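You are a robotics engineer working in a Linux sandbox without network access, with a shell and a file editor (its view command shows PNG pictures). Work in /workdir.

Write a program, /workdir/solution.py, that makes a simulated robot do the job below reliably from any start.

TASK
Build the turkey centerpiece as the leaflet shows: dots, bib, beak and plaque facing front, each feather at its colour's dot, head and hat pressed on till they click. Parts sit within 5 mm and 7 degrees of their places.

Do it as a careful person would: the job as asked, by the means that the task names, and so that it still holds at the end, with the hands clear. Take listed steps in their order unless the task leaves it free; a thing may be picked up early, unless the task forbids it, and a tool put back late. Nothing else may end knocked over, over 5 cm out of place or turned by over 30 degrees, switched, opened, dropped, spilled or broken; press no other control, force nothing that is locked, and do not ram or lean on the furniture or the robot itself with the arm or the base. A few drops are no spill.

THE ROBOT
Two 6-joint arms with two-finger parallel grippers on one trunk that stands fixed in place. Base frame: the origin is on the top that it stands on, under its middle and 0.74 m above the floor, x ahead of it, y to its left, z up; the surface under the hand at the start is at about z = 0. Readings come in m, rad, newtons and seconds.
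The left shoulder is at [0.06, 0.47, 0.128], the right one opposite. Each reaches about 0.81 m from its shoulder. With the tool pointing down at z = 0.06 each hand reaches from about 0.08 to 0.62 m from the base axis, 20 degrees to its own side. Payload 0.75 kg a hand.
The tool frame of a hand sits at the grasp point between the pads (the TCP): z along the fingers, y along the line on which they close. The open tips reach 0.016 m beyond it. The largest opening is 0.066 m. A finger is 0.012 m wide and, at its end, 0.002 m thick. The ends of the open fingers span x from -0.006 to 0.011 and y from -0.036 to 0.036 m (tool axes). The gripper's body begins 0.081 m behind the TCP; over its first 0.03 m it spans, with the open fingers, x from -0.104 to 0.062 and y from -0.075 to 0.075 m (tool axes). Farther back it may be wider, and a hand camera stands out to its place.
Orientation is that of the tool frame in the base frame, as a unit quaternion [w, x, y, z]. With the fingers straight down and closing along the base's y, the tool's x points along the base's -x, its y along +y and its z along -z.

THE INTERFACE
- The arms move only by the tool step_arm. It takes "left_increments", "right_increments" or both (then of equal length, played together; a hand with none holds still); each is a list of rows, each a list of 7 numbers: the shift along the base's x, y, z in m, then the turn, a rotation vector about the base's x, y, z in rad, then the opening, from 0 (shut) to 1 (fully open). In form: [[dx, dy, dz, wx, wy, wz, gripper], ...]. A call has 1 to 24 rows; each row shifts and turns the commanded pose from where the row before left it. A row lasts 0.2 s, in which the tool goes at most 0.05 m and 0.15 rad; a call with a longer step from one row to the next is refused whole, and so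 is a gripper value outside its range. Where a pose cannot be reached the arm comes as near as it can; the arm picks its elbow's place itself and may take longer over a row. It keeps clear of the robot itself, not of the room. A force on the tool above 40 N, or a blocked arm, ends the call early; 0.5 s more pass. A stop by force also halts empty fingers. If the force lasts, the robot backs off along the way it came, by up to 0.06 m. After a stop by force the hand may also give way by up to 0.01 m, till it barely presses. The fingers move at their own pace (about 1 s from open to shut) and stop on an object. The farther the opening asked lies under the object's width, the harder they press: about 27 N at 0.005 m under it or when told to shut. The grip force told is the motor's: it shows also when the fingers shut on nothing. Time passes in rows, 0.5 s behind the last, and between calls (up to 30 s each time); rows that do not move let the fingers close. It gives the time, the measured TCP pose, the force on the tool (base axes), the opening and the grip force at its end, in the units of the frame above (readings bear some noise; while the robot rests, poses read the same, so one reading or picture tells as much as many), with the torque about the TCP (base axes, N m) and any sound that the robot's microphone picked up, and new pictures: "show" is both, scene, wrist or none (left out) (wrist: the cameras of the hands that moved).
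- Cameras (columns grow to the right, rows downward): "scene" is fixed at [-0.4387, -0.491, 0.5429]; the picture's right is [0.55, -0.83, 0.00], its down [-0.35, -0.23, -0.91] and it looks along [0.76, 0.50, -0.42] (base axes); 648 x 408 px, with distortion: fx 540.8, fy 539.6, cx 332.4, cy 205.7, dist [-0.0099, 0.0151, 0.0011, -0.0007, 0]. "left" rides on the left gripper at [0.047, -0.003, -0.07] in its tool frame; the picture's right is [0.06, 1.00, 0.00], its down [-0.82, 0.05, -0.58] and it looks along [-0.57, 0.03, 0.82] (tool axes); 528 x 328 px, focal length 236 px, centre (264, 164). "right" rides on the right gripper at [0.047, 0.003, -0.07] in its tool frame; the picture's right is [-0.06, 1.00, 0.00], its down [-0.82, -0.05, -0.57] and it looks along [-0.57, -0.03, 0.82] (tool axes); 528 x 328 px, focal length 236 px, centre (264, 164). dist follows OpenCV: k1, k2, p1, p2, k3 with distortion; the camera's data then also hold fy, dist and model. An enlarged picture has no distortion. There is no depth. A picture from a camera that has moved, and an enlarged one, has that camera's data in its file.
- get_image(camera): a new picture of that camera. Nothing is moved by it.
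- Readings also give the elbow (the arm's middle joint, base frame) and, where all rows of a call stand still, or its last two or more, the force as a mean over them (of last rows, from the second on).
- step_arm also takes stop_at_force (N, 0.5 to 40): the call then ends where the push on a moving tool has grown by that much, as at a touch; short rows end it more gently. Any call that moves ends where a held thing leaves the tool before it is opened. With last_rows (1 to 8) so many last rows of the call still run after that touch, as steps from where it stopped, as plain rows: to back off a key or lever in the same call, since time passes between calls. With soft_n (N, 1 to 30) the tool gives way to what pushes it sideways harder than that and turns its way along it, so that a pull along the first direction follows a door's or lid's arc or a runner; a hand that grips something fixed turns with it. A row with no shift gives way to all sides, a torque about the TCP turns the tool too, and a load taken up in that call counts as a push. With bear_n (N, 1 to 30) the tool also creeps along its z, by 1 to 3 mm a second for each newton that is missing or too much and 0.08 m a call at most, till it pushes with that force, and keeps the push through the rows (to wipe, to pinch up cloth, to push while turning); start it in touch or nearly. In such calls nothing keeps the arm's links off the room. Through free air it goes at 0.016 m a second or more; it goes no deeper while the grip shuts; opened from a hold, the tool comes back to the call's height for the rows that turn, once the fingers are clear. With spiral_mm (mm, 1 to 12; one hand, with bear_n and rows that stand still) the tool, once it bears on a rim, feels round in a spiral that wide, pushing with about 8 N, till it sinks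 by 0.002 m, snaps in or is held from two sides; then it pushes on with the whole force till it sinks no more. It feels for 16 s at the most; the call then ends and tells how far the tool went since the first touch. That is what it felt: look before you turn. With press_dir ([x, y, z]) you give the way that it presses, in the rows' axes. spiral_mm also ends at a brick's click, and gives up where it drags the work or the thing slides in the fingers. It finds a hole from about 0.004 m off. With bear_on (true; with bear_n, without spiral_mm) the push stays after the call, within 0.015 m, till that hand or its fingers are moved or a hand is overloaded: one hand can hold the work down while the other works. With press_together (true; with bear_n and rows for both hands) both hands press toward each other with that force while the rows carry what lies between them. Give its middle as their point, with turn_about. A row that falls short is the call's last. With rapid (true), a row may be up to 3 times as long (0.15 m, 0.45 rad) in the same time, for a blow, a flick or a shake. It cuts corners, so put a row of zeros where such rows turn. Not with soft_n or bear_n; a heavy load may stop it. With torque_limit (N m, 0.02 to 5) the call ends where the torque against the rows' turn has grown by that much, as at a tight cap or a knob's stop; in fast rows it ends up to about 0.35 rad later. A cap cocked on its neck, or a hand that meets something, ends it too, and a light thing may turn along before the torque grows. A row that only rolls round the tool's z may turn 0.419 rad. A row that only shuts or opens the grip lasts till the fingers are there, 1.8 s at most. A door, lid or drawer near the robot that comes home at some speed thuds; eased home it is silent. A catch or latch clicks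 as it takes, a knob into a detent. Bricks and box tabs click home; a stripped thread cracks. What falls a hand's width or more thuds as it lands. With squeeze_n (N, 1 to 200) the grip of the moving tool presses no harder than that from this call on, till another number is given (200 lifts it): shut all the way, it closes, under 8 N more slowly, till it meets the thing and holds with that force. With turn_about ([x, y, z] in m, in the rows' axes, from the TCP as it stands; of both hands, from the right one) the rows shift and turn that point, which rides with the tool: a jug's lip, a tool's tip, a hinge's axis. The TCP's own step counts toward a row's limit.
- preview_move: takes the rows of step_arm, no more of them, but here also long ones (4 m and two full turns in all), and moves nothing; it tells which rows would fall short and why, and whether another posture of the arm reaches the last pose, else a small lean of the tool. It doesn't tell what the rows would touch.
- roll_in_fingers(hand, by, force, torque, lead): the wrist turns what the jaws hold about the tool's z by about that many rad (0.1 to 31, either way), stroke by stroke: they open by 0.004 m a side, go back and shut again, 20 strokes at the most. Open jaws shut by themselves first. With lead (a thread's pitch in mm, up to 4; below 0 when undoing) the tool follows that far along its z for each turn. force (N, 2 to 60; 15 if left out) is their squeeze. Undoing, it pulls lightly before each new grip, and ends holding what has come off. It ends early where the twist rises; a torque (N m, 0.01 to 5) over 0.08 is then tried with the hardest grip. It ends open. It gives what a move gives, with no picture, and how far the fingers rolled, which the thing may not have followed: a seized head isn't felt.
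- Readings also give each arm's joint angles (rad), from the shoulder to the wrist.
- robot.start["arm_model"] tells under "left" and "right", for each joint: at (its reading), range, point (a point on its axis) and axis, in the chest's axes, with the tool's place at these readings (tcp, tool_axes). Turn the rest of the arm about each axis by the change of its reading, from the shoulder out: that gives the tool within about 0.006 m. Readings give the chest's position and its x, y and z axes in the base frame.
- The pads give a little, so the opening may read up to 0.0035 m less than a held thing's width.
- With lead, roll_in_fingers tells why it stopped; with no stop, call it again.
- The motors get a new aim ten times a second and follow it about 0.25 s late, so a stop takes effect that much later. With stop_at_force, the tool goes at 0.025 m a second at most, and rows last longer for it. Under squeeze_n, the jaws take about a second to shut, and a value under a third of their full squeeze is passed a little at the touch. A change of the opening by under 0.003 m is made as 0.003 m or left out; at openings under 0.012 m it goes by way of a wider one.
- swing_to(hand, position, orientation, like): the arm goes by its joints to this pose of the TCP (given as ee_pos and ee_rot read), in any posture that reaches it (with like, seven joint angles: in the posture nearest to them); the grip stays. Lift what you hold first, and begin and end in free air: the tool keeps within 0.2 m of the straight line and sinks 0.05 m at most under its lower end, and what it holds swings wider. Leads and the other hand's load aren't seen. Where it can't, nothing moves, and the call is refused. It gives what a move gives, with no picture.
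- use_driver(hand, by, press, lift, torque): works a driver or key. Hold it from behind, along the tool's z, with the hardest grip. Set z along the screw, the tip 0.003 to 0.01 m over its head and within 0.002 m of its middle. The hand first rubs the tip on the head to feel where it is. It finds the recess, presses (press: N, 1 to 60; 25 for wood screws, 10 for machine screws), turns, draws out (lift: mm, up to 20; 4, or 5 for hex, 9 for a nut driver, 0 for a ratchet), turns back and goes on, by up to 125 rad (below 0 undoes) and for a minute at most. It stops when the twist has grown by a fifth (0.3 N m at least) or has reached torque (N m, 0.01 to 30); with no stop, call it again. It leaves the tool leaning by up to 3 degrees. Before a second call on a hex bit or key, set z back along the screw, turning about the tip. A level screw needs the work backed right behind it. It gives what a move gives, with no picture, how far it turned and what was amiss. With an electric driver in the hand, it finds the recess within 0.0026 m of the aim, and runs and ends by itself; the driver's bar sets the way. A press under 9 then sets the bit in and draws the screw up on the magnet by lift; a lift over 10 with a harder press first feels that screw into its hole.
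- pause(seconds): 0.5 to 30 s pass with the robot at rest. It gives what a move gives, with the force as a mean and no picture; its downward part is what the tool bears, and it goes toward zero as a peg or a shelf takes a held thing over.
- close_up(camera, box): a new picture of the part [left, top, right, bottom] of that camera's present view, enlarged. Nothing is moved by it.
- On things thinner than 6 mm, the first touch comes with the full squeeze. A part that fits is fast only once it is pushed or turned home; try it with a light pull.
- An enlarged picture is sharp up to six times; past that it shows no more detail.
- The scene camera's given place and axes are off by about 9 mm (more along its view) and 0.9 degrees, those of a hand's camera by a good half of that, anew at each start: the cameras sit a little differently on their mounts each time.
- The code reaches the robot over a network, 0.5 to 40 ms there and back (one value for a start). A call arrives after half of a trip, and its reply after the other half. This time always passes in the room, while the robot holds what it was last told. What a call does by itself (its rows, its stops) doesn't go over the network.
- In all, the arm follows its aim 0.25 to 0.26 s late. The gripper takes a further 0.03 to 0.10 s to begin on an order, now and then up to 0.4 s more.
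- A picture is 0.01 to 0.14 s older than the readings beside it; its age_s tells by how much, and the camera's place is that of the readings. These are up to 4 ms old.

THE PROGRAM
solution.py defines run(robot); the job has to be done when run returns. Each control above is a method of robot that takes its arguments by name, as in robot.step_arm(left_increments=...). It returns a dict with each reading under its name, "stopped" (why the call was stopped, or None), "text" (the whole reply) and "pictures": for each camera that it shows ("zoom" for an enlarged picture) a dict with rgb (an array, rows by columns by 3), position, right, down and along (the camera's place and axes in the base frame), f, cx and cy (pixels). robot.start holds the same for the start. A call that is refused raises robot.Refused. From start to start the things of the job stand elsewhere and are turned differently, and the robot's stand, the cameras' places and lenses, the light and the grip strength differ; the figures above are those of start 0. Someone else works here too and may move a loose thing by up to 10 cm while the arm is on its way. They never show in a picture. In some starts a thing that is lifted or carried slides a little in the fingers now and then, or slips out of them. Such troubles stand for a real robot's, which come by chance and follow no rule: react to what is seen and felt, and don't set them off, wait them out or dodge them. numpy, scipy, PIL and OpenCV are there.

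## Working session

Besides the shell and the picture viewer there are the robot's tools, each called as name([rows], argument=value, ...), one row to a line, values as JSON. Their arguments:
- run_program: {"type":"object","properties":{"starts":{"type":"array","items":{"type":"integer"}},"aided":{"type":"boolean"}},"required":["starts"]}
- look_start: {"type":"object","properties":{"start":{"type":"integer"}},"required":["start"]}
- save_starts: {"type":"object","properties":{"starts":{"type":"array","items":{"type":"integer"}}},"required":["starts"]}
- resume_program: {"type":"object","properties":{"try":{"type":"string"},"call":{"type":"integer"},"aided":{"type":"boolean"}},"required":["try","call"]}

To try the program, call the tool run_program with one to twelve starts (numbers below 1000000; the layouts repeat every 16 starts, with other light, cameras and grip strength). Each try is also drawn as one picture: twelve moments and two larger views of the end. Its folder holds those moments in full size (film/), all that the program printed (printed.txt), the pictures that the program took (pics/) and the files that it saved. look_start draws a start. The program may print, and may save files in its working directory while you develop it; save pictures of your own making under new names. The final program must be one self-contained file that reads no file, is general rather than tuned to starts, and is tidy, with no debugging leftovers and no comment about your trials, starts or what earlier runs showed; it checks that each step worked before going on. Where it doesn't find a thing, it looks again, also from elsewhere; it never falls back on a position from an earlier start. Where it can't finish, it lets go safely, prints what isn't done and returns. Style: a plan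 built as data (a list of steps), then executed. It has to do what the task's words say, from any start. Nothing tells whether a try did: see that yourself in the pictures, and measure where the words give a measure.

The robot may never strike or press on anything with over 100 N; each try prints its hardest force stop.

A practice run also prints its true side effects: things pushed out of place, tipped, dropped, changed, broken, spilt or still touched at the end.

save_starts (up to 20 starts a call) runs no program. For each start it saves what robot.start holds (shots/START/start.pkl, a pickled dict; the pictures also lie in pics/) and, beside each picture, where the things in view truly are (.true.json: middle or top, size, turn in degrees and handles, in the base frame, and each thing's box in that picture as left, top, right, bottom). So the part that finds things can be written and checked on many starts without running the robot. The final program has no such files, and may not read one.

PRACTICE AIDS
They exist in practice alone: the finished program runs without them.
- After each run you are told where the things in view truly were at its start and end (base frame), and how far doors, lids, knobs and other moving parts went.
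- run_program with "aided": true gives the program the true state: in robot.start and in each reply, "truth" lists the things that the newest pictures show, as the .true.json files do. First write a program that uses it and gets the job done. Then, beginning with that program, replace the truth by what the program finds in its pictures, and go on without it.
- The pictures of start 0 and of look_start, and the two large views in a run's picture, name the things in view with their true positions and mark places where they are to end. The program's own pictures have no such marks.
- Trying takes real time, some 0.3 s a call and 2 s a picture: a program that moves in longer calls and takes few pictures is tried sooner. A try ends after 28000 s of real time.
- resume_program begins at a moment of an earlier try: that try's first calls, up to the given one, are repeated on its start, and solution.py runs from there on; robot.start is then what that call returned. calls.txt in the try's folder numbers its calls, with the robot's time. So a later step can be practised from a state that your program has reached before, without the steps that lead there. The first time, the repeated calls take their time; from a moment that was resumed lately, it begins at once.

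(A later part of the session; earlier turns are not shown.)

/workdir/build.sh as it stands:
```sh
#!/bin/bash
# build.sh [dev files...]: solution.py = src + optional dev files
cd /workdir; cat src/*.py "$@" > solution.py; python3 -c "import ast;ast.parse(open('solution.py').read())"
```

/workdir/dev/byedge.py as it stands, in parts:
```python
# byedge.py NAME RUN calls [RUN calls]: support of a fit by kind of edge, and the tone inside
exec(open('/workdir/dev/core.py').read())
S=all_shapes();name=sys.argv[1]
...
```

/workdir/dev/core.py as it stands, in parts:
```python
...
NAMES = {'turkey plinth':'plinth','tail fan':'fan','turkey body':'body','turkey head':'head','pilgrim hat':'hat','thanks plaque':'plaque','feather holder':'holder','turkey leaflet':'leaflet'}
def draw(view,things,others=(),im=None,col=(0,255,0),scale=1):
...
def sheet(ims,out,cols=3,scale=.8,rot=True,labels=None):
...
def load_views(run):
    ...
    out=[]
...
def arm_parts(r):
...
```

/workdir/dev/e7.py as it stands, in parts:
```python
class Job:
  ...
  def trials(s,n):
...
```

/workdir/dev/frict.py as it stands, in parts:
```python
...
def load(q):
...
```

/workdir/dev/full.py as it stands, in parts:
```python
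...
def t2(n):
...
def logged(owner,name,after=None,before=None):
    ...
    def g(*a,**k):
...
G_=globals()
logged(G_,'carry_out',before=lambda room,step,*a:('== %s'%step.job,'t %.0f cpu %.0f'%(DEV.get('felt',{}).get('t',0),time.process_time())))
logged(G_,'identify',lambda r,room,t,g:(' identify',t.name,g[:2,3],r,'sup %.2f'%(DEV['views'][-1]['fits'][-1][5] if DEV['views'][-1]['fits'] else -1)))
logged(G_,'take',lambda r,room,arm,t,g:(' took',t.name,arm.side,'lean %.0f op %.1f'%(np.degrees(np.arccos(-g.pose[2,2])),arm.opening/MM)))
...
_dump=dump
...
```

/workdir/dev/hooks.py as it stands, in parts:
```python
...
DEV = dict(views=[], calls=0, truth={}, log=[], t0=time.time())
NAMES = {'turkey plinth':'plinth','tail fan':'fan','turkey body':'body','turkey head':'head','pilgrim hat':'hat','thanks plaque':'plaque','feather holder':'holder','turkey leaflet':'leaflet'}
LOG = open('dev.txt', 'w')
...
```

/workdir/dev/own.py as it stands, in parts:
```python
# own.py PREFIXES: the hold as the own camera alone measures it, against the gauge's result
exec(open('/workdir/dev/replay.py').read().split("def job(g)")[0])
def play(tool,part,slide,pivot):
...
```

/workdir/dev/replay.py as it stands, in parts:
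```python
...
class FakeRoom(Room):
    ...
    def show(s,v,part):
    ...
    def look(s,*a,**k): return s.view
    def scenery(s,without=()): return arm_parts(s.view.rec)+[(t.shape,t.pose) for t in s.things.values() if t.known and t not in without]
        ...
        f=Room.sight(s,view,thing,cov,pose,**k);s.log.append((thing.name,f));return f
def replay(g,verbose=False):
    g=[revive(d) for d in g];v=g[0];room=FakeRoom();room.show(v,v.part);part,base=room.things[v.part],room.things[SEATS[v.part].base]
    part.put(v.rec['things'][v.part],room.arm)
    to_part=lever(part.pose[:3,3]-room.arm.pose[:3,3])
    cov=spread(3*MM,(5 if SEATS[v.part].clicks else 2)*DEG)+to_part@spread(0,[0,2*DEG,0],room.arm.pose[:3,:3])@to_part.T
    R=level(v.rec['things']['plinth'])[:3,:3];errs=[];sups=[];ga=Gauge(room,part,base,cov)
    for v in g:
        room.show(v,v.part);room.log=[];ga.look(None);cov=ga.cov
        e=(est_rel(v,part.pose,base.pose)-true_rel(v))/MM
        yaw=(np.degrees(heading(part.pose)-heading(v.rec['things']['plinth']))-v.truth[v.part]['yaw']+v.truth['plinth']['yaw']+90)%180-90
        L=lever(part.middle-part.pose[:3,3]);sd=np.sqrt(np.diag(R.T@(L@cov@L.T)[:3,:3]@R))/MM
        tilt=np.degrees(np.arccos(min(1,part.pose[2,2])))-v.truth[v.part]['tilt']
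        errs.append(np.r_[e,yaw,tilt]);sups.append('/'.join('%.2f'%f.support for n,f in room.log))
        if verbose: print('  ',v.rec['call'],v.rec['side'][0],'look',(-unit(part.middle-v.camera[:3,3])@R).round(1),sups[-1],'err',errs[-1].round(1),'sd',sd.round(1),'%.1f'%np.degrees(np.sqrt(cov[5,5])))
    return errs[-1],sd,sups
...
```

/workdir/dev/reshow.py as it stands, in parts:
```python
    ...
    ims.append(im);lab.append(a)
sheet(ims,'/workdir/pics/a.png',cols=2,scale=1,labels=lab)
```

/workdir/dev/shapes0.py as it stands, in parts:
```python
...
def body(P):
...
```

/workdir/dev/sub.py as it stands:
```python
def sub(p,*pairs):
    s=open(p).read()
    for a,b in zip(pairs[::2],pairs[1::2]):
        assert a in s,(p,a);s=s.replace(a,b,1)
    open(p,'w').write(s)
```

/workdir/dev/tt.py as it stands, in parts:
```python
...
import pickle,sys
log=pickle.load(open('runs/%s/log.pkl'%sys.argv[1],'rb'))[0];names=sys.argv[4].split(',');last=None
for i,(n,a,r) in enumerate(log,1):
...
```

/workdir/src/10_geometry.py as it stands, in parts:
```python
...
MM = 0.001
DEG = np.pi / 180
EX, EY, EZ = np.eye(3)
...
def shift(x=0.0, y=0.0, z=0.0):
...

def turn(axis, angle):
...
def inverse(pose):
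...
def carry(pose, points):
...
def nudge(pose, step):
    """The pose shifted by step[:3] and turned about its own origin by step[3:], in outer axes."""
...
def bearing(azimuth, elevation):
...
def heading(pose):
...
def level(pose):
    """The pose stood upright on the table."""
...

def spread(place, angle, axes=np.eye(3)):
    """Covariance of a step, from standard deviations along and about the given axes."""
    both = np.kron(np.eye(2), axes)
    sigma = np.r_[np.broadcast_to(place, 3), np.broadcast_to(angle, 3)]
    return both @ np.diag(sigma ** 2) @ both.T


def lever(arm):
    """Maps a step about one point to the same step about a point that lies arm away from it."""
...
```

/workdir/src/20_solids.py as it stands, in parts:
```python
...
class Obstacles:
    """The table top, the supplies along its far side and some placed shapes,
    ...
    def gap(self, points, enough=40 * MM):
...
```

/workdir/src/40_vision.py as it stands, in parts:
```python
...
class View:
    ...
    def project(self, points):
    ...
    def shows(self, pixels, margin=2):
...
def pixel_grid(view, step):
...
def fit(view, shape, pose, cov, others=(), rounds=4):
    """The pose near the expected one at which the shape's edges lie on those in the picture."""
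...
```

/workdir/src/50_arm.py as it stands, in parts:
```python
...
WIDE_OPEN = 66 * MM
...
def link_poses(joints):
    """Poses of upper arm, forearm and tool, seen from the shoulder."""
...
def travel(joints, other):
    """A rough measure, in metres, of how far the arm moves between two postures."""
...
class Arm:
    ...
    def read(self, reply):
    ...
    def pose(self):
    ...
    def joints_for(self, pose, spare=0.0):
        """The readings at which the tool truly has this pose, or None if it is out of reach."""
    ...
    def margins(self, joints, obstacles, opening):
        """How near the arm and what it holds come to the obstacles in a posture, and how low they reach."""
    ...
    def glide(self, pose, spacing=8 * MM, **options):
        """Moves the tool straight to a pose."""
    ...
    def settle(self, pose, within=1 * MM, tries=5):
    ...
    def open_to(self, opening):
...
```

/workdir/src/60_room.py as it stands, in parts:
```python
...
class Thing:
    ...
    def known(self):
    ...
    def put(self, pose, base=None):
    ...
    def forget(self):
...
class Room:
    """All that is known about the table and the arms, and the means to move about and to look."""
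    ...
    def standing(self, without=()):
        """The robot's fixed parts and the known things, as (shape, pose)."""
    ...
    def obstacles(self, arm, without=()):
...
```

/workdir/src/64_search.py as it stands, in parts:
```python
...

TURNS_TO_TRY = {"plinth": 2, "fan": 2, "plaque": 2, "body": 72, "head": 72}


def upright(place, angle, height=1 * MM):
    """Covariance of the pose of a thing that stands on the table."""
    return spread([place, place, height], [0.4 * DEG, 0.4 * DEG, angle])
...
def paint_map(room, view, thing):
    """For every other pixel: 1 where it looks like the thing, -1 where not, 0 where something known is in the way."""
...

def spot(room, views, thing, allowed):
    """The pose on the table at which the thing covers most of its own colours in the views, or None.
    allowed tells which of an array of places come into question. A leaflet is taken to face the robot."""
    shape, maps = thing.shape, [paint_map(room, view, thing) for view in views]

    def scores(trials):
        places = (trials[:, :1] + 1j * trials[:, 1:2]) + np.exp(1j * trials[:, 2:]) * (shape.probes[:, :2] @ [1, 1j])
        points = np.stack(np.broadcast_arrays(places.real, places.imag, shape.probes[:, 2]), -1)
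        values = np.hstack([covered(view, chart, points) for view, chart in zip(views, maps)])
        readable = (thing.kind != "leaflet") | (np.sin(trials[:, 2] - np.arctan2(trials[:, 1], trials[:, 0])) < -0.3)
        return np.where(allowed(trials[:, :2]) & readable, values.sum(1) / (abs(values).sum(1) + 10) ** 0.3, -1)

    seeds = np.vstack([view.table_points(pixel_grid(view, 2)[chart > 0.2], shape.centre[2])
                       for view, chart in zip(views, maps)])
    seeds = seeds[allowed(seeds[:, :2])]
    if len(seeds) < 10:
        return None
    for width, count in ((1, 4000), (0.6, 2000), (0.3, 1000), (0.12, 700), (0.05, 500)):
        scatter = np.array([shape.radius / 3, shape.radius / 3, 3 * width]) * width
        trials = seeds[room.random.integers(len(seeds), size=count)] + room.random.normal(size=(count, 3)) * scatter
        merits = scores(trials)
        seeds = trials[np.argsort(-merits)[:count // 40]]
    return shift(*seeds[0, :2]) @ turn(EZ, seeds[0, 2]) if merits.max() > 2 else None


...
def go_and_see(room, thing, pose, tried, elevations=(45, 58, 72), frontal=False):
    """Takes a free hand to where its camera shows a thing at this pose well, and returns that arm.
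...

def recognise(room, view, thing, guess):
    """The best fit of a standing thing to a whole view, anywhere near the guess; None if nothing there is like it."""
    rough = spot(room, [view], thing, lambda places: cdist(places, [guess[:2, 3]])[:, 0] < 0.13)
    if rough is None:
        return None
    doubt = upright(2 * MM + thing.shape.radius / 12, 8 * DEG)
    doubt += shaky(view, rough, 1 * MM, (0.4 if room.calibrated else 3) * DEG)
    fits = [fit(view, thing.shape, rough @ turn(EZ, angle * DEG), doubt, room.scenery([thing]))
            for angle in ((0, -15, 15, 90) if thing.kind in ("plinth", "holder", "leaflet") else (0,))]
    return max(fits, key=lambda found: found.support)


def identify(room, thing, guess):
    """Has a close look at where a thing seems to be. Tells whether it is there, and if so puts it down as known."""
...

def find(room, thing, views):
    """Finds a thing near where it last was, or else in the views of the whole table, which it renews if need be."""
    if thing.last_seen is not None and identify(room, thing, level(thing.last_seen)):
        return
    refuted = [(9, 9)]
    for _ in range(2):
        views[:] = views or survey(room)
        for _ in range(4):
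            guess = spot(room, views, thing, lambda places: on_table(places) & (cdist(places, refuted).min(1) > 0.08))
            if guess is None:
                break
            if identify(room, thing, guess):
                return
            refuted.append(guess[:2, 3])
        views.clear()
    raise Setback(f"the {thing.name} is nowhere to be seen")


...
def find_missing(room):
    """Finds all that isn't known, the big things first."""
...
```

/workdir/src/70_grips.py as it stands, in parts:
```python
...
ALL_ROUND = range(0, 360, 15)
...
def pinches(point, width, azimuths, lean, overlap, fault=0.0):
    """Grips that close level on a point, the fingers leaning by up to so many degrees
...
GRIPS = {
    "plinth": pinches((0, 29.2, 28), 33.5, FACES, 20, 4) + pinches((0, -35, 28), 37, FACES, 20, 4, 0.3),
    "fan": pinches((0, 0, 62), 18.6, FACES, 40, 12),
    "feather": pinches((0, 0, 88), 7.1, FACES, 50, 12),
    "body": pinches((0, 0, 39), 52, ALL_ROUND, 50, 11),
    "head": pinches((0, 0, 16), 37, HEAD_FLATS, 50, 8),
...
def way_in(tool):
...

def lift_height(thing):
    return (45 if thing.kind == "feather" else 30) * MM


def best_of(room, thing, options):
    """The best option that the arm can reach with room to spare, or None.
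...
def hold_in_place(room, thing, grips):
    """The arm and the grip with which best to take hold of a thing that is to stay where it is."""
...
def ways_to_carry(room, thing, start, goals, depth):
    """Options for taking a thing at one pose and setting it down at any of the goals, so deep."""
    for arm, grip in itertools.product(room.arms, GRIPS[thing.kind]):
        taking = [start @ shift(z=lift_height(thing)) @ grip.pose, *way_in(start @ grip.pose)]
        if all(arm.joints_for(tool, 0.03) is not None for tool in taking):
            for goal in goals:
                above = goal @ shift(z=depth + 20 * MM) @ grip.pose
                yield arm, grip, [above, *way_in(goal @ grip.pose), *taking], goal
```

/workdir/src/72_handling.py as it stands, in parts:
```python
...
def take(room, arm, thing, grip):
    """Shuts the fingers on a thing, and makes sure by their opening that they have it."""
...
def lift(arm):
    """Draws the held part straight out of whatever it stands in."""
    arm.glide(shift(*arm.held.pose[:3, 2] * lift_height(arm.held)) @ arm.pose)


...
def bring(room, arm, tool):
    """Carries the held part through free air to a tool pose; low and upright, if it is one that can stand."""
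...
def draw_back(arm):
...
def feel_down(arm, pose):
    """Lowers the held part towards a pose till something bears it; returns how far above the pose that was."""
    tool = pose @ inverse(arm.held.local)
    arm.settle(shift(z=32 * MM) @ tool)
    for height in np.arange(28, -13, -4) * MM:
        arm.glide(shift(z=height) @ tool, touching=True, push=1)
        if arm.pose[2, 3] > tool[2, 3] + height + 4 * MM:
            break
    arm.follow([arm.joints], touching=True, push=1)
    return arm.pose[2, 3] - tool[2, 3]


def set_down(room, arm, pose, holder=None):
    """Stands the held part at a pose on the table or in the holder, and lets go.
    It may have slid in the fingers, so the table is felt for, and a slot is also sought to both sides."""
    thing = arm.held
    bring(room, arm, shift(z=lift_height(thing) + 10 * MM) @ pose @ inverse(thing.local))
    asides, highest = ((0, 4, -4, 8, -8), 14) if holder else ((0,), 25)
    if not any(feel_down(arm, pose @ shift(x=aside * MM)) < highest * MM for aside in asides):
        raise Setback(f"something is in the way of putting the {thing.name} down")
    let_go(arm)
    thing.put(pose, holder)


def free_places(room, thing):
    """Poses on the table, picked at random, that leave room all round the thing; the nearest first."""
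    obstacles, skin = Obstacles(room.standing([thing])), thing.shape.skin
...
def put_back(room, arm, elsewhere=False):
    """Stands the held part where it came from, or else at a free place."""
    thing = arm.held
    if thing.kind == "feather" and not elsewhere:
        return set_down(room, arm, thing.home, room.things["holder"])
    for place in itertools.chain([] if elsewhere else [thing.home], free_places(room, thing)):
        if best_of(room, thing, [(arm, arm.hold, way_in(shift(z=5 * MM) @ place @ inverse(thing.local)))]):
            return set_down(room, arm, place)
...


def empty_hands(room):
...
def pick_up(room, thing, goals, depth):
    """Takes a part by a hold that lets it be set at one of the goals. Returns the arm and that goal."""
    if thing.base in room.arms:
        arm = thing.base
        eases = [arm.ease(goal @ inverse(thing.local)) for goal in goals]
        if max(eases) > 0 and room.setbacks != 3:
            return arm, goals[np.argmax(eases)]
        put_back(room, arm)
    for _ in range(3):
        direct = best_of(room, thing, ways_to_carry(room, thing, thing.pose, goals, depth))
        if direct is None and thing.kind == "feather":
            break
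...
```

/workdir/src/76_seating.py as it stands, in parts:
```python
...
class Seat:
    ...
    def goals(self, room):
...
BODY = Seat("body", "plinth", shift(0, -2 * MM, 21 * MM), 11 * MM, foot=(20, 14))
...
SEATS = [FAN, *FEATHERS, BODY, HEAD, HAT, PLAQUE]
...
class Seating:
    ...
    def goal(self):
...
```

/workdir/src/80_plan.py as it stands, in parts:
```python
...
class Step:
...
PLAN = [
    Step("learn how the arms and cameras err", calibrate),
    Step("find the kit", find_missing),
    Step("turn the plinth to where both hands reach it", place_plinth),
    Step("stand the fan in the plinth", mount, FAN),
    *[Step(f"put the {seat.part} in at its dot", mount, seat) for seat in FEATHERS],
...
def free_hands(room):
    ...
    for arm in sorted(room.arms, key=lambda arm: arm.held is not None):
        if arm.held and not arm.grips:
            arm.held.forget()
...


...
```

```bash
cd /workdir && cat src/20_solids.py src/42_paints.py; cat dev/fake.py
```

```text
# ---------------------------------------------------------------- shapes made of convex solids

class Solid:
    """A convex piece of one paint."""

    def __init__(self, points, paint, outlined=True):
        self.points, self.paint, self.outlined = np.asarray(points, float), paint, outlined
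        self.planes = np.unique(ConvexHull(self.points).equations.round(7), axis=0)
        self.centre = (self.points.max(0) + self.points.min(0)) / 2
        self.radius = np.linalg.norm(self.points - self.centre, axis=1).max()

    def hit(self, eye, rays):
        """Distance along each unit ray at which it enters the solid; infinite where it misses."""
        depth = np.full(len(rays), np.inf)
        to_centre = self.centre - eye
        near = np.nonzero(to_centre @ to_centre - (rays @ to_centre) ** 2 < self.radius ** 2)[0]
        if len(near):
            slope = rays[near] @ self.planes[:, :3].T
            cut = -(self.planes[:, :3] @ eye + self.planes[:, 3]) / np.where(slope == 0, 1e-12, slope)
            enter = np.where(slope < 0, cut, -np.inf).max(1)
            leave = np.where(slope >= 0, cut, np.inf).min(1)
            depth[near] = np.where((enter < leave) & (enter > 0), enter, np.inf)
        return depth

    def skin(self, spacing):
        """Points all over the surface, about so far apart."""
        found = [self.points]
        for corners in self.points[ConvexHull(self.points).simplices]:
            count = int(1.5 * cdist(corners, corners).max() / spacing) + 1
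            shares = [(a, b, count - a - b) for a in range(count + 1) for b in range(count + 1 - a)]
            found.append(np.array(shares) @ corners / count)
        found = np.vstack(found)
        return found[np.unique(np.floor(found / spacing), axis=0, return_index=True)[1]]


@dataclass
class Mark:
    """A closed line on a surface (a hole's rim, a painted patch), anticlockwise seen from outside."""
    points: np.ndarray
    inner: str
    outer: str
    hole: bool = False
    facing: np.ndarray = field(init=False)

    def __post_init__(self):
        self.facing = unit(np.cross(self.points, np.roll(self.points, -1, 0)).sum(0))


class Shape:
    """What a thing looks like and what room it takes.
    creases: sharp edges as (end, other end, one face's normal, the other's, paint).
    tells: small patches that only the front bears, as (points, normal, paint)."""

    def __init__(self, solids, marks=(), creases=(), tells=()):
        self.solids, self.marks, self.creases, self.tells = list(solids), list(marks), list(creases), list(tells)
        self.points = np.vstack([solid.points for solid in self.solids])
        self.centre = (self.points.max(0) + self.points.min(0)) / 2
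        self.radius = np.linalg.norm(self.points - self.centre, axis=1).max()

    @cached_property
    def skin(self):
        return np.vstack([solid.skin(np.clip(solid.radius / 4, 5 * MM, 18 * MM)) for solid in self.solids])

    @cached_property
    def probes(self):
        """Points spread evenly just under the surface that shows."""
        skin = np.vstack([solid.skin(self.radius / 20) for solid in self.solids if solid.paint != "any"])
        return np.random.default_rng(0).permutation(0.92 * skin + 0.08 * skin.mean(0))[:150]


FAR_SIDE, SUPPLY_HEIGHT = 0.65, 0.15


class Obstacles:
    """The table top, the supplies along its far side and some placed shapes,
    ready for asking how near points come to them."""

    def __init__(self, things):
        placed = [(solid, pose) for shape, pose in things for solid in shape.solids]
        self.centres = np.array([carry(pose, solid.centre) for solid, pose in placed])
        self.radii = np.array([solid.radius for solid, _ in placed])
        self.planes = [solid.planes @ inverse(pose) for solid, pose in placed]

    def gap(self, points, enough=40 * MM):
        least = min(enough, points[:, 2].min(), np.maximum(FAR_SIDE - points[:, 0], points[:, 2] - SUPPLY_HEIGHT).min())
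        outside = cdist(self.centres, points) - self.radii[:, None]
        for index in np.nonzero(outside.min(1) < least)[0]:
            near, planes = points[outside[index] < least], self.planes[index]
            if len(near):
                least = min(least, (near @ planes[:, :3].T + planes[:, 3]).max(1).min())
        return least


# The builders below take millimetres and give points in metres.

def box(x, y, z):
    return np.array(list(itertools.product(x, y, z))) * MM


def oblong(half_x, half_y, y=0.0, z=0.0):
    return np.array([[-half_x, y - half_y, z], [half_x, y - half_y, z],
                     [half_x, y + half_y, z], [-half_x, y + half_y, z]]) * MM


def ring(radius, z=0.0, count=24):
    angle = np.arange(count) * 2 * np.pi / count
    return np.c_[radius * np.cos(angle), radius * np.sin(angle), np.full(count, z)] * MM


def lathe(profile, count=24):
    return np.vstack([ring(radius, z, count) for radius, z in profile])


def ellipsoid(centre, radii, count=20):
    angle = np.linspace(0.06, np.pi - 0.06, count // 2 + 2)
    return lathe(zip(np.sin(angle), np.cos(angle)), count) * radii + np.array(centre) * MM


def slab(outline, half):
    """An outline in the x-z plane, made thick along y."""
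    return np.array([[x, y, z] for y in (-half, half) for x, z in outline]) * MM


def slab_creases(outline, half, paint):
    """The rims of both faces of a slab whose outline runs anticlockwise in x, z."""
    found = []
    for (x0, z0), (x1, z1) in zip(outline, np.roll(outline, -1, 0)):
        side = unit(np.array([z1 - z0, 0, x0 - x1]))
        for sign in (-1, 1):
            ends = np.array([[x0, sign * half, z0], [x1, sign * half, z1]]) * MM
            found.append((*ends, side, sign * EY, paint))
    return found


def block(length, width, height, paint):
    """The solid and the creases of a block that stands on the origin."""
    outline = np.array([[length / 2, 0], [length / 2, height], [-length / 2, height], [-length / 2, 0]])
    across = [(np.array([x, -width / 2, z]) * MM, np.array([x, width / 2, z]) * MM,
               np.sign(x) * EX, EZ if z else -EZ, paint) for x, z in outline]
    return Solid(slab(outline, width / 2), paint), slab_creases(outline, width / 2, paint) + across


def paint_model(rgb):
    """A paint's usual tone, and weights for a miss from it: shade, gloss and tinted light change it most."""
    mean = tone(np.array(rgb) / 255)
    colour = mean * [0, 1, 1]
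    depth = np.linalg.norm(colour)
    ways = np.array([[0.32, 0, 0], 0.17 * colour, np.array([0, 1, 1]) * (0.005 + 0.04 * depth)])
    return mean, np.linalg.cholesky(np.linalg.inv(ways.T @ ways + np.eye(3) * (0.005 + 0.04 * depth) ** 2))


PAINTS = {name: paint_model(rgb) for name, rgb in {
    "table": (108, 122, 131), "walnut": (86, 66, 51), "beech": (120, 93, 58), "pine": (129, 110, 78),
    "brown": (86, 59, 43), "face": (107, 74, 51), "wing": (53, 42, 36), "foot": (78, 53, 29),
    "peg": (114, 93, 60), "beak": (150, 121, 45), "gold": (91, 74, 35),
    "cream": (126, 123, 109), "white": (141, 141, 138), "paper": (138, 138, 134), "black": (46, 45, 43),
    "finger": (35, 35, 34), "ink": (85, 57, 49),
    "purple": (76, 56, 88), "red": (108, 44, 37), "orange": (122, 75, 38),
    "yellow": (130, 113, 33), "green": (59, 91, 49), "teal": (45, 90, 88), "pink": (125, 83, 89)}.items()}
# kinematic stand-in for the robot: catches crashes before a real try
import pickle,sys,os,json,glob,numpy as np
sys.path.insert(0,'/workdir/dev');import kin0
class Fake:
    class Refused(Exception): pass
    def __init__(s,n):
        s.start=pickle.load(open(f'/workdir/shots/{n}/start.pkl','rb'));s.state=dict(s.start);s.g={}
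        s.start['truth']=[t for f in glob.glob(f'/workdir/shots/{n}/pics/*.true.json') for t in json.load(open(f))['things']]
    def step_arm(s,**a):
        s.state["t"]=0
        for h in('left','right'):
            rows=a.get(h+'_increments')
            if rows is None: continue
            assert 0<len(rows)<=24
            R=kin0.qR(s.state[h+'_ee_rot']);p=np.array(s.state[h+'_ee_pos'])
            for r in rows:
                assert np.linalg.norm(r[:3])<=.05 and np.linalg.norm(r[3:6])<=.15 and 0<=r[6]<=1
                p=p+r[:3];R=kin0.Rv(r[3:6])@R
            s.state[h+'_ee_rot']=kin0.Rq(R);s.state[h+'_ee_pos']=list(p);s.state[h+'_opening']=.066*rows[-1][6] or max(0,s.state[h+'_opening']-.017) if rows[-1][6] or s.g.get(h) else s.state[h+'_opening'];s.g[h]=rows[-1][6]
        return dict(s.state,heard='snap' if np.random.rand()<.05 else None)
    def swing_to(s,hand,position,orientation):
        s.state[hand+'_ee_pos']=position;s.state[hand+'_ee_rot']=orientation;return dict(s.state)
    def get_image(s,camera): return dict(pictures=s.start['pictures'])
    def close_up(s,camera,box):
        assert 0<=box[0]<box[2]<=528 and 0<=box[1]<box[3]<=328,box
        return dict(pictures=dict(zoom=s.start['pictures'][camera]))
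if __name__=='__main__':
    D='/tmp/fake/'+sys.argv[1];os.makedirs(D,exist_ok=True);os.chdir(D);G={}
    exec(compile(open('/workdir/solution.py').read(),'solution.py','exec'),G)
    def fit(view,shape,pose,cov,others=(),rounds=4): return G['Fit'](pose,cov*.01,cov*.01,1.)
    G['LOAD_DROOP']=G['LOAD_DROOP']*0;G['fit']=fit;G['Room'].white_balance=lambda s,v:np.ones(3)
    def find(room,t,views): t.put(G['true_pose'](t.name) if t.name in G['DEV']['truth'] else {'holder':G['shift'](.3,.36),'leaflet':G['shift'](.6,.3)@G['turn'](G['EZ'],-1.5)}.get(t.name,G['shift'](.1,-.3)))
    G['find']=find;G['find_feathers']=lambda room,fs:[f.put(G['true_pose'](f.name) if f.name in G['DEV']['truth'] else room.things['holder'].pose@G['shift'](*G['HOLDER_SLOTS'][k],.006),room.things['holder']) for k,f in enumerate(fs)]
    G['face_front']=lambda v,s,p,o,c:(p,False)
    G['run'](Fake(int(sys.argv[1])))
```

```bash
cd /workdir && cat > /tmp/q.py <<'EOF'
exec(open('/workdir/dev/core.py').read())
for run in ('runs/039_start1002','runs/039_start12'):
    log,truth=pickle.load(open(run+'/log.pkl','rb'));M=pickle.load(open(run+'/moves.pkl','rb'))
    line=[]
    for m in M:
        z=lambda q:link_poses(q)[2][2,3]
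        if m['touching'] and m['held'] and z(m['path'][-1])<=z(m['q0']):
            line.append('%.1f'%((z(m['q'])-z(m['path'][-1]))/MM));k=m['held'];f=log[m['call']-1][2][m['side']+'_ft_force']
            if np.linalg.norm(f)>8: line[-1]+='(%dN)'%np.linalg.norm(f)
        elif line: print(k,*line);line=[]
EOF
python3 /tmp/q.py
cat > dev/righting.py <<'EOF'
# how often a lying body can be stood up with one hold
exec(open('/workdir/dev/core.py').read())
rng=np.random.default_rng(int(sys.argv[1]));res=[]
for n in range(16):
    st=pickle.load(open(f'/workdir/shots/{n}/start.pkl','rb'));room=Room(type('R',(),dict(start=st)))
    T={NAMES.get(t['name'],t['name']):t for f in glob.glob(f'/workdir/shots/{n}/pics/*.true.json') for t in json.load(open(f))['things']}
    for k in ('leaflet','holder','plaque','head','hat','body'):
        if k in T: room.things[k].put(shift(*T[k]['centre'][:2])@turn(EZ,T[k]['yaw']*DEG))
    pl=room.things['plinth'];pl.put(shift(.304,.051)@turn(EZ,31*DEG))
    for s in SEATS[:8]: room.things[s.part].put(s.goals(room)[0],room.things[s.base])
    b=room.things['body']
    if not b.known: continue
    home=b.pose[:2,3];ob=Obstacles(room.standing([b]))
    for k in range(6):
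        while True:
            p=home+(np.array([.3,-.05])-home)*rng.choice([0,rng.random()])+rng.normal(size=2)*.05
            tilt=rng.choice([77,97]);P=shift(*p,.0245)@turn(EZ,rng.uniform(-3.2,3.2))@turn(EX,tilt*DEG)@shift(z=-.039)
            S=carry(P,b.shape.skin);S[:,2]=np.maximum(S[:,2],.01)
            if ob.gap(S)>0: break
        b.put(P);r=[]
        for lean in (50,60,100):
            G=[g for g in pinches((0,0,39),52,ALL_ROUND,lean,11) if abs((P@g.pose)[2,1])<.3]
            opts=[(a,g,way_in(P@g.pose)) for a in room.arms for g in G]
            r.append(best_of(room,b,opts) is not None)
        res.append([tilt,*r])
res=np.array(res)
for t in (77,97): print(t,res[res[:,0]==t].mean(0),(res[:,0]==t).sum())
EOF
python3 dev/righting.py 0
```

```text
body -0.4 0.1 0.0 3.4(16N) 7.1(30N) 0.1
body 0.3 0.2 -0.1 -0.2 -0.2 0.1 -1.0 0.2 3.9(19N) 7.1(32N) 0.1
fan -1.9 -1.4 1.3 0.1 3.5 7.4(8N) 0.1
plaque -0.8 -0.8 -0.6 -0.1 -0.1 0.1 4.0(11N) 6.9(22N) 0.1
head -0.5 -0.1 -0.3 0.3 -0.2 -0.3 -0.5 -0.2 -0.1 1.8 5.6(12N) 0.1
hat -1.0 -1.5 -1.4 -1.1 -0.9 1.8(9N) 5.6(21N) 0.3
feather -0.7 -1.0 -0.8 -0.7 -0.7 -1.2 -1.0 0.3 3.9(9N) 7.4(12N) 0.0
feather 0.4 3.8(9N) 7.4(9N) -0.1
feather -0.3 3.5 7.0(9N) -0.0
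feather -0.6 3.1 6.7(10N) -0.0
feather 0.7 2.5 6.1(9N) 0.1
feather -0.5 1.9 5.2 -0.0
feather -0.7 1.0 4.0 0.0
feather 0.4 0.4 3.3 6.0 0.0
feather 0.4 0.0 1.4 4.5(8N) 0.0
feather -0.1 -0.3 -0.0 3.1 5.7(8N) 0.0
feather -0.3 -1.0 -1.0 0.5 2.6(9N) 5.1 -0.0
feather -0.8 -1.1 -0.2 3.7(13N) 7.2(16N) 0.0
feather 0.4 -0.4 0.7 3.1(9N) 6.5(12N) -0.2
feather 0.7 0.4 0.9 2.2 5.4(10N) 0.1
feather 0.8 0.0 1.1 0.7 1.7 1.0 2.4 6.1(17N) 0.1
feather -1.3 0.0 -0.8 1.9 0.3 0.7 0.9 0.5 3.5 7.0(13N) 0.0
body -1.3 -0.9 0.4 4.3(11N) -0.0
body -0.7 -1.8 -1.3 -1.0 -2.3 -1.6 -1.0 0.4 4.2(11N) 0.1
fan -1.9 -2.0 -1.8 0.8 4.7 0.1
plaque 0.1 -0.8 -0.8 -0.6 -0.9 0.2 3.7(17N) 5.5(24N) -0.0
head -0.6 -0.4 -1.1 -1.7 -1.2 -0.6 -0.7 -1.4 -2.0 2.0 5.4(9N) 0.1
hat -0.2 -0.2 -0.2 -0.9 -0.9 -0.4 2.1(11N) 4.1(16N) 0.1
feather -1.4 2.3 -0.6 1.1 -0.4 0.9 -1.3 1.5 3.8 7.7(10N) 0.1
feather -0.1 3.9 7.9 0.0
feather -0.2 3.7 7.5(9N) 0.0
feather -0.2 3.6 7.5 -0.0
feather -0.6 2.9 -0.5 -0.3 -1.1 -0.4 3.6 7.2 0.1
feather -1.5 -0.9 -0.2 3.7 7.9(11N) 0.1
feather -0.0 -0.4 0.1 4.0(8N) 0.0
feather -0.8 -1.0 0.0 3.9 7.6(8N) 0.0
feather -0.1 -0.5 -0.3 3.7 7.6(9N) -0.0
feather -0.8 -0.0 -0.8 3.2 7.0(10N) 0.1
feather -0.4 0.1 -0.7 -1.1 0.5 -0.7 -0.6 -0.4 3.4(8N) 7.3(13N) 0.2
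feather -0.9 -1.5 -0.2 3.9 7.3(9N) 0.0
feather -1.2 -0.4 1.6 0.2 0.9 -0.5 0.2 0.3 3.7 7.3(10N) 0.1
77 [77.    0.84  0.84  0.95] 43
97 [97.    0.74  0.89  1.  ] 47
```

```bash
cd /workdir && python3 - <<'EOF'
exec(open('/workdir/dev/sub.py').read())
sub('src/64_search.py',
'''TURNS_TO_TRY = {"plinth": 2, "fan": 2, "plaque": 2, "body": 72, "head": 72}
''','''TURNS_TO_TRY = {"plinth": 2, "fan": 2, "plaque": 2, "body": 72, "head": 72}
# The ways in which the body can lie: on its belly and either its foot or its neck.
FALLEN = [shift(z=25 * MM) @ turn(EX, tilt * DEG) @ turn(EZ, roll * DEG) @ shift(z=-39 * MM)
          for tilt in (77, 97) for roll in range(0, 360, 90)]
''',
'''def spot(room, views, thing, allowed):
    """The pose on the table at which the thing covers most of its own colours in the views, or None.
    allowed tells which of an array of places come into question. A leaflet is taken to face the robot."""
    shape, maps = thing.shape, [paint_map(room, view, thing) for view in views]

    def scores(trials):
        places = (trials[:, :1] + 1j * trials[:, 1:2]) + np.exp(1j * trials[:, 2:]) * (shape.probes[:, :2] @ [1, 1j])
        points = np.stack(np.broadcast_arrays(places.real, places.imag, shape.probes[:, 2]), -1)
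''','''def spot(room, views, thing, allowed, rest=np.eye(4)):
    """The pose on the table at which the thing, resting so, covers most of its own colours in the views, or None.
    allowed tells which of an array of places come into question. A leaflet is taken to face the robot."""
    shape, maps = thing.shape, [paint_map(room, view, thing) for view in views]
    probes = carry(rest, shape.probes)

    def scores(trials):
        places = (trials[:, :1] + 1j * trials[:, 1:2]) + np.exp(1j * trials[:, 2:]) * (probes[:, :2] @ [1, 1j])
        points = np.stack(np.broadcast_arrays(places.real, places.imag, probes[:, 2]), -1)
''',
'''pixel_grid(view, 2)[chart > 0.2], shape.centre[2])''','''pixel_grid(view, 2)[chart > 0.2], carry(rest, shape.centre)[2])''',
'''def recognise(room, view, thing, guess):''','''def around(guess):
    return lambda places: cdist(places, [guess[:2, 3]])[:, 0] < 0.13


def recognise(room, view, thing, guess):''',
'''spot(room, [view], thing, lambda places: cdist(places, [guess[:2, 3]])[:, 0] < 0.13)''','''spot(room, [view], thing, around(guess))''',
'''def find(room, thing, views):
    """Finds a thing near where it last was, or else in the views of the whole table, which it renews if need be."""
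    if thing.last_seen is not None and identify(room, thing, level(thing.last_seen)):
        return
''','''def fit_fallen(room, view, body, place):
    """The best fit of the body to a view, in any of the ways in which it can lie at about this place."""
    fits = []
    for pose in [place @ turn(EZ, angle) @ rest for angle in (0, np.pi) for rest in FALLEN]:
        to_foot = lever(pose[:3, 3] - carry(pose, body.shape.centre))
        doubt = upright(4 * MM, 10 * DEG, 1.5 * MM) + spread(0, np.array([3, 3, 15]) * DEG, pose[:3, :3])
        fits.append(fit(view, body.shape, pose, to_foot @ doubt @ to_foot.T, room.scenery([body])))
    return max(fits, key=lambda found: found.support)


def identify_fallen(room, body, guess):
    """Tells whether the body has fallen over where it seems to be, and if so puts it down as known."""
    tried = []
    for _ in range(2):
        arm = go_and_see(room, body, guess, tried, (60, 75))
        guess = spot(room, [room.look(arm)], body, around(guess), FALLEN[0])
        if guess is None:
            return False
        found = fit_fallen(room, room.look(arm, carry(guess @ FALLEN[0], body.shape.points), 20), body, guess)
        if found.support > 0.6:
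            body.put(found.pose)
            return True
    return False


def find(room, thing, views):
    """Finds a thing near where it last was, or else in the views of the whole table, which it renews if need be."""
    def is_at(guess):
        return identify(room, thing, guess) or thing.kind == "body" and identify_fallen(room, thing, guess)

    if thing.last_seen is not None and is_at(level(thing.last_seen)):
        return
''',
'''            if identify(room, thing, guess):
                return
            refuted''','''            if is_at(guess):
                return
            refuted''')
EOF
cat > dev/fallen.py <<'EOF'
# fallen.py RUN..: recognition of the lying body in logged whole views
exec(open('/workdir/dev/replay.py').read().split("def replay(")[0])
ims=[];lab=[]
for run in sys.argv[1:]:
    V=load_views('runs/'+run);log=pickle.load(open('runs/%s/log.pkl'%run,'rb'))[0]
    room=FakeRoom();room.random=np.random.default_rng(0);room.arms=[type('A',(),dict(shoulder=shift(.06,y))) for y in(.47,-.47)]
    for v,z in zip(V,V[1:]):
        t=[t for t in v.rec['truth'] or [] if t['name']=='turkey body']
        if not t or v.rec['f']>240 or z.rec['call']!=v.rec['call']+1 or z.rec['f']<240: continue
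        t=t[0];c=np.array(t['centre']);d=np.linalg.norm(c-v.camera[:3,3])
        if d>.4 or not z.shows(z.project(c[None])[0],30)[0]: continue
        v.holder=z.holder='left';v.arms=z.arms=arm_parts(v.rec)[:6];room.show(v,'body');b=room.things['body'];b.forget()
        g=spot(room,[v],b,around(shift(*c[:2])),FALLEN[0])
        if g is None: print(run,v.rec['call'],'none');continue
        f=fit_fallen(room,z,b,g);R=f.pose[:3,:3]
        print(run,v.rec['call'],'true tilt',t['tilt'],'yaw',t['yaw'],'sup %.2f'%f.support,'err',((carry(f.pose,b.shape.centre)-c)/MM).round(1),'tilt %.0f yaw %.0f axis %.0f'%(np.degrees(np.arccos(R[2,2])),heading(f.pose)/DEG,np.degrees(np.arctan2(R[1,2],R[0,2]))))
        if t['tilt']>50: ims.append(draw(z,[(b.shape,f.pose)]));lab.append('%d %.2f'%(v.rec['call'],f.support))
if ims: sheet(ims[:12],'pics/a.png',cols=4,scale=.7,labels=lab)
EOF
python3 dev/fallen.py 039_start7 032_start81 035_start104 035_start105
```

```text
039_start7 14 true tilt 0 yaw -143.0 sup 0.25 err [-33.7 113.7 -20.6] tilt 82 yaw 116 axis -159
039_start7 116 true tilt 0 yaw -143.0 sup 0.38 err [ 10.9  22.1 -20.6] tilt 89 yaw -7 axis 53
039_start7 140 true tilt 77 yaw -153.0 sup 0.75 err [-0.1  1.8 -1.3] tilt 78 yaw -154 axis -62
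039_start7 143 true tilt 77 yaw -153.0 sup 0.62 err [-5.1  1.8 -3.4] tilt 78 yaw 27 axis -62
039_start7 167 true tilt 77 yaw -153.0 sup 0.70 err [-2.9  0.2 -1.6] tilt 78 yaw -154 axis -62
039_start7 170 true tilt 77 yaw -153.0 sup 0.82 err [-0.9 -0.3  0.2] tilt 79 yaw -153 axis -61
039_start7 223 true tilt 77 yaw -153.0 sup 0.70 err [-2.   2.7 -2.7] tilt 78 yaw -154 axis -62
039_start7 229 true tilt 77 yaw -153.0 sup 0.73 err [-2.3 -0.6  1.1] tilt 81 yaw 25 axis -64
039_start7 253 true tilt 77 yaw -153.0 sup 0.75 err [-1.2 -0.6 -1.4] tilt 78 yaw -154 axis -62
039_start7 257 true tilt 77 yaw -153.0 sup 0.68 err [-2.2  3.2 -1.8] tilt 78 yaw -154 axis -62
039_start7 313 true tilt 77 yaw -153.0 sup 0.63 err [-3.8  2.1 -2.1] tilt 78 yaw -154 axis -62
039_start7 316 true tilt 77 yaw -153.0 sup 0.77 err [-2.3  0.   0.7] tilt 79 yaw -154 axis -62
039_start7 341 true tilt 77 yaw -153.0 sup 0.74 err [-1.9  1.6 -1.1] tilt 77 yaw -154 axis -62
039_start7 344 true tilt 77 yaw -153.0 sup 0.76 err [-3.3 -1.8 -3.1] tilt 77 yaw -154 axis -62
039_start7 394 true tilt 77 yaw -153.0 sup 0.26 err [-13.1  -0.8  -1.7] tilt 92 yaw 90 axis -163
039_start7 410 true tilt 77 yaw -153.0 sup 0.80 err [-1.6  0.3 -4.6] tilt 85 yaw 28 axis -62
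039_start7 413 true tilt 77 yaw -153.0 sup 0.63 err [-4.   3.5 -0.6] tilt 69 yaw -155 axis -62
039_start7 437 true tilt 77 yaw -153.0 sup 0.80 err [-1.  -0.2 -0.7] tilt 78 yaw -153 axis -62
039_start7 441 true tilt 77 yaw -153.0 sup 0.65 err [-3.3  1.3 -1.2] tilt 77 yaw -154 axis -62
039_start7 492 true tilt 77 yaw -153.0 sup 0.77 err [-1.7  0.8 -1.5] tilt 78 yaw -154 axis -62
039_start7 495 true tilt 77 yaw -153.0 sup 0.63 err [-3.1  1.9 -1. ] tilt 77 yaw -154 axis -62
039_start7 518 true tilt 77 yaw -153.0 sup 0.72 err [-2.4 -0.2 -1.1] tilt 78 yaw -154 axis -62
039_start7 522 true tilt 77 yaw -153.0 sup 0.77 err [ 0.6  2.7 -1.6] tilt 78 yaw -153 axis -61
032_start81 122 true tilt 0 yaw -152.0 sup 0.43 err [ 14.7   6.6 -16.1] tilt 102 yaw -2 axis 37
032_start81 468 true tilt 0 yaw -124.0 sup 0.39 err [  2.6 -36.4 -19.2] tilt 100 yaw -85 axis -97
032_start81 489 true tilt 97 yaw -108.0 sup 0.79 err [ 3.2 -4.3 -1. ] tilt 98 yaw -108 axis -17
032_start81 520 true tilt 97 yaw -108.0 sup 0.76 err [ 2.6 -3.8 -0.7] tilt 100 yaw 73 axis -16
032_start81 523 true tilt 97 yaw -108.0 sup 0.66 err [ 3.  -3.2 -0.1] tilt 98 yaw -107 axis -16
032_start81 605 true tilt 97 yaw -108.0 sup 0.66 err [ 2.1 -2.9 -1.3] tilt 96 yaw -108 axis -17
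032_start81 611 true tilt 97 yaw -108.0 sup 0.67 err [ 3.5 -4.1 -0.7] tilt 98 yaw -107 axis -16
032_start81 662 true tilt 97 yaw -108.0 sup 0.69 err [ 3.3 -4.  -1. ] tilt 98 yaw -108 axis -17
032_start81 692 true tilt 97 yaw -108.0 sup 0.76 err [ 2.3 -3.5 -2.5] tilt 97 yaw -108 axis -17
032_start81 753 true tilt 97 yaw -108.0 sup 0.70 err [ 3.7 -4.8 -0.5] tilt 98 yaw -108 axis -17
032_start81 782 true tilt 97 yaw -108.0 sup 0.81 err [ 2.5 -3.8 -0.7] tilt 98 yaw -107 axis -16
032_start81 786 true tilt 97 yaw -108.0 sup 0.69 err [ 3.6 -4.4 -0.8] tilt 98 yaw -108 axis -17
035_start104 133 true tilt 0 yaw -4.0 sup 0.34 err [ 15.9  12.8 -21.1] tilt 103 yaw 30 axis 46
035_start105 15 true tilt 0 yaw -78.0 sup 0.25 err [ 76.7 109.2 -20.1] tilt 96 yaw 157 axis 69
035_start105 39 true tilt 0 yaw -78.0 sup 0.22 err [ 65.6  94.5 -22. ] tilt 97 yaw 133 axis -121
035_start105 129 true tilt 0 yaw -78.0 sup 0.35 err [  0.1 -20.2 -17. ] tilt 74 yaw -137 axis -80
035_start105 134 true tilt 0 yaw -78.0 sup 0.36 err [ -2.9   8.8 -17.7] tilt 74 yaw -110 axis -57
```

```bash
cd /workdir && grep -n "lift_height\|\.grips\b" src/*.py && python3 - <<'EOF'
exec(open('/workdir/dev/sub.py').read())
sub('src/10_geometry.py',
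'''def spread(place, angle''','''def is_fallen(pose):
    return pose[2, 2] < np.cos(68 * DEG)


def spread(place, angle''')
sub('src/70_grips.py',
'''def lift_height(thing):
    return (45 if thing.kind == "feather" else 30) * MM
''','''def lifted(thing, pose):
    """Where a part is once it has been drawn straight out of whatever it stands in."""
    return pose @ shift(z=45 * MM) if thing.kind == "feather" else shift(z=30 * MM) @ pose
''',
'''start @ shift(z=lift_height(thing)) @ grip.pose''','''lifted(thing, start) @ grip.pose''',
'''pinches((0, 0, 39), 52, ALL_ROUND, 50, 11)''','''pinches((0, 0, 39), 52, ALL_ROUND, 60, 11)''')
sub('src/72_handling.py',
'''    """Draws the held part straight out of whatever it stands in."""
    arm.glide(shift(*arm.held.pose[:3, 2] * lift_height(arm.held)) @ arm.pose)
''','''    arm.glide(lifted(arm.held, arm.held.pose) @ inverse(arm.held.local))
''',
'''    arm.settle(shift(z=32 * MM) @ tool)
    for height in np.arange(28, -13, -4) * MM:
''','''    arm.settle(shift(z=40 * MM) @ tool)
    for height in np.arange(35, -13, -2.5) * MM:
''',
'''    bring(room, arm, shift(z=lift_height(thing) + 10 * MM) @ pose @ inverse(thing.local))
    asides, highest = ((0, 4, -4, 8, -8), 14) if holder else ((0,), 25)
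''','''    bring(room, arm, shift(z=55 * MM) @ pose @ inverse(thing.local))
    asides, highest = ((0, 3, -3, 6, -6), 12) if holder else ((0,), 37)
''',
'''    thing.put(pose, holder)
''','''    thing.put(pose, holder)
    if is_fallen(thing.home):  # which side is its front may not have shown while it lay
        thing.forget()
        find_missing(room)
''',
'''itertools.chain([] if elsewhere else [thing.home], free_places''','''itertools.chain([] if elsewhere or is_fallen(thing.home) else [thing.home], free_places''',
'''    """Takes a part by a hold that lets it be set at one of the goals. Returns the arm and that goal."""
''','''    """Takes a part by a hold that lets it be set at one of the goals. Returns the arm and that goal.
    A part that has fallen over, or that no one hold will do for, is first stood elsewhere."""
''',
'''        if max(eases) > 0 and room.setbacks != 3:''','''        if arm.grips and max(eases) > 0 and room.setbacks != 3 and not is_fallen(thing.home):''',
'''        direct = best_of(room, thing, ways_to_carry(room, thing, thing.pose, goals, depth))
        if direct is None and thing.kind == "feather":''','''        ways = [] if is_fallen(thing.pose) else ways_to_carry(room, thing, thing.pose, goals, depth)
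        direct = best_of(room, thing, ways)
        if direct is None and thing.kind == "feather":''')
sub('src/80_plan.py','''        if arm.held and not arm.grips:''','''        if arm.held and arm.opening < 0.3 * arm.hold.width:''')
EOF
python3 - <<'EOF'
import pickle,glob,numpy as np
exec(open('/workdir/dev/core.py').read())
e=[];op=[]
for run in glob.glob('runs/03[245]*'):
    M=pickle.load(open(run+'/moves.pkl','rb'));z=lambda q:link_poses(q)[2][2,3]
    for m in M:
        d=z(m['path'][-1])-z(m['q0'])
        if not m['touching'] and m['held'] and -6*MM<d<-1.5*MM and travel(m['q0'],m['path'][-1])<.03: e.append((z(m['q'])-z(m['path'][-1]))/MM)
    for c,a,r in pickle.load(open(run+'/log.pkl','rb'))[0]:
        op+=[r[k] for k in('left_opening','right_opening') if k in r and r[k]<.0045]
e=np.array(e);print(len(e),np.percentile(e,[50,90,99,99.9,100]).round(1));print(np.unique(np.round(op,4),return_counts=True))
EOF
```

```text
src/70_grips.py:55:def lift_height(thing):
src/70_grips.py:92:        taking = [start @ shift(z=lift_height(thing)) @ grip.pose, *way_in(start @ grip.pose)]
src/72_handling.py:39:    if not arm.grips:
src/72_handling.py:46:    arm.glide(shift(*arm.held.pose[:3, 2] * lift_height(arm.held)) @ arm.pose)
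src/72_handling.py:136:    bring(room, arm, shift(z=lift_height(thing) + 10 * MM) @ pose @ inverse(thing.local))
src/76_seating.py:167:            if not self.arm.grips:
src/80_plan.py:67:        if arm.held and not arm.grips:
651 [0.  1.2 2.2 2.4 2.5]
(array([0., 0., 0., 0.]), array([13,  5,  2,  4]))
```

```bash
cd /workdir && sed -i 's/tool\[2, 3\] + height + 4 \* MM:/tool[2, 3] + height + 3.5 * MM:/' src/72_handling.py && python3 - <<'EOF'
import pickle,glob,numpy as np
for f in sorted(glob.glob('/workdir/runs/0[23]*/log.pkl')):
    try: L,_=pickle.load(open(f,'rb'))
    except Exception: continue
    for i,(c,a,r) in enumerate(L):
        if 'left the tool' in str(r.get('stopped')) or 'held thing' in str(r.get('stopped')):
            s='left' if 'left_increments' in a else 'right'
            print(f[14:-8],i+1,s,[ (x[0],x[2].get(s+'_opening')) for x in L[i-1:i+3]], r['stopped'][:150])
EOF
```

```text
023_start7 173 right [('step_arm', 0.018), ('step_arm', 0.0), ('swing_to', 0.0), ('swing_to', 0.0)] stopped in row 6 (right hand): the held thing left the tool; the commanded pose is now the measured one
025_start22 449 right [('step_arm', 0.0178), ('step_arm', 0.0), ('swing_to', 0.0), ('swing_to', 0.0)] stopped in row 6 (right hand): the held thing left the tool; the commanded pose is now the measured one
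027_start36 186 right [('step_arm', 0.0181), ('step_arm', 0.0), ('swing_to', 0.0), ('swing_to', 0.0)] stopped in row 17 (right hand): the held thing left the tool; the commanded pose is now the measured one
028_start36 499 right [('step_arm', 0.0178), ('step_arm', 0.0), ('swing_to', 0.0), ('swing_to', 0.0)] stopped in row 7 (right hand): the held thing left the tool; the commanded pose is now the measured one
032_start81 481 right [('step_arm', 0.0178), ('step_arm', 0.0), ('swing_to', 0.0), ('swing_to', 0.0)] stopped in row 14 (right hand): the held thing left the tool; the commanded pose is now the measured one
035_start119 182 right [('step_arm', 0.0181), ('step_arm', 0.0), ('swing_to', 0.0), ('swing_to', 0.0)] stopped in row 7 (right hand): the held thing left the tool; the commanded pose is now the measured one
```

```bash
cd /workdir && cat > dev/topple.py <<'EOF'
# dev: lets the body fall over on purpose, then has the program right it
RNG=np.random.default_rng(5)
def topple(room):
    find_missing(room);body=room.things['body']
    if is_fallen(body.pose): return
    if body.base not in room.arms:
        arm,grip=hold_in_place(room,body,GRIPS['body']);take(room,arm,body,grip);lift(arm)
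    arm=body.base;ob=room.obstacles(arm)
    for _ in range(200):
        tool=nudge(body.pose,np.r_[0,0,-8*MM,bearing(RNG.uniform(0,6.3),0)*33*DEG])@inverse(body.local)
        q=arm.joints_for(tool,.05)
        if q is not None and arm.margins(q,ob,WIDE_OPEN)[0]>6*MM: break
    arm.glide(tool);arm.held=None;body.forget();arm.open_to(WIDE_OPEN);draw_back(arm);room.look(arm);print('toppled',t2('body'))
def right(room):
    find_missing(room);body=room.things['body'];print('  found tilt %.0f'%np.degrees(np.arccos(min(1,body.pose[2,2]))),t2('body'))
    arm,_=pick_up(room,body,BODY.goals(room),BODY.depth);room.look(arm);print('  held',t2('body'),'believed yaw %.0f'%(heading(body.pose)/DEG))
def back(room): empty_hands(room)
PLAN[:]=[*PLAN[:3],*[Step('topple',topple),Step('right',right),Step('back',back)]*2,Step('topple',topple),Step('body',mount,BODY),PLAN[-1]]
logged(G_,'identify_fallen',lambda r,room,t,g:(' fallen?',g[:2,3],r,t2('body')))
def dump(): _dump()
EOF
./build.sh dev/hooks.py dev/full.py dev/topple.py
```

```text
(no output)
```

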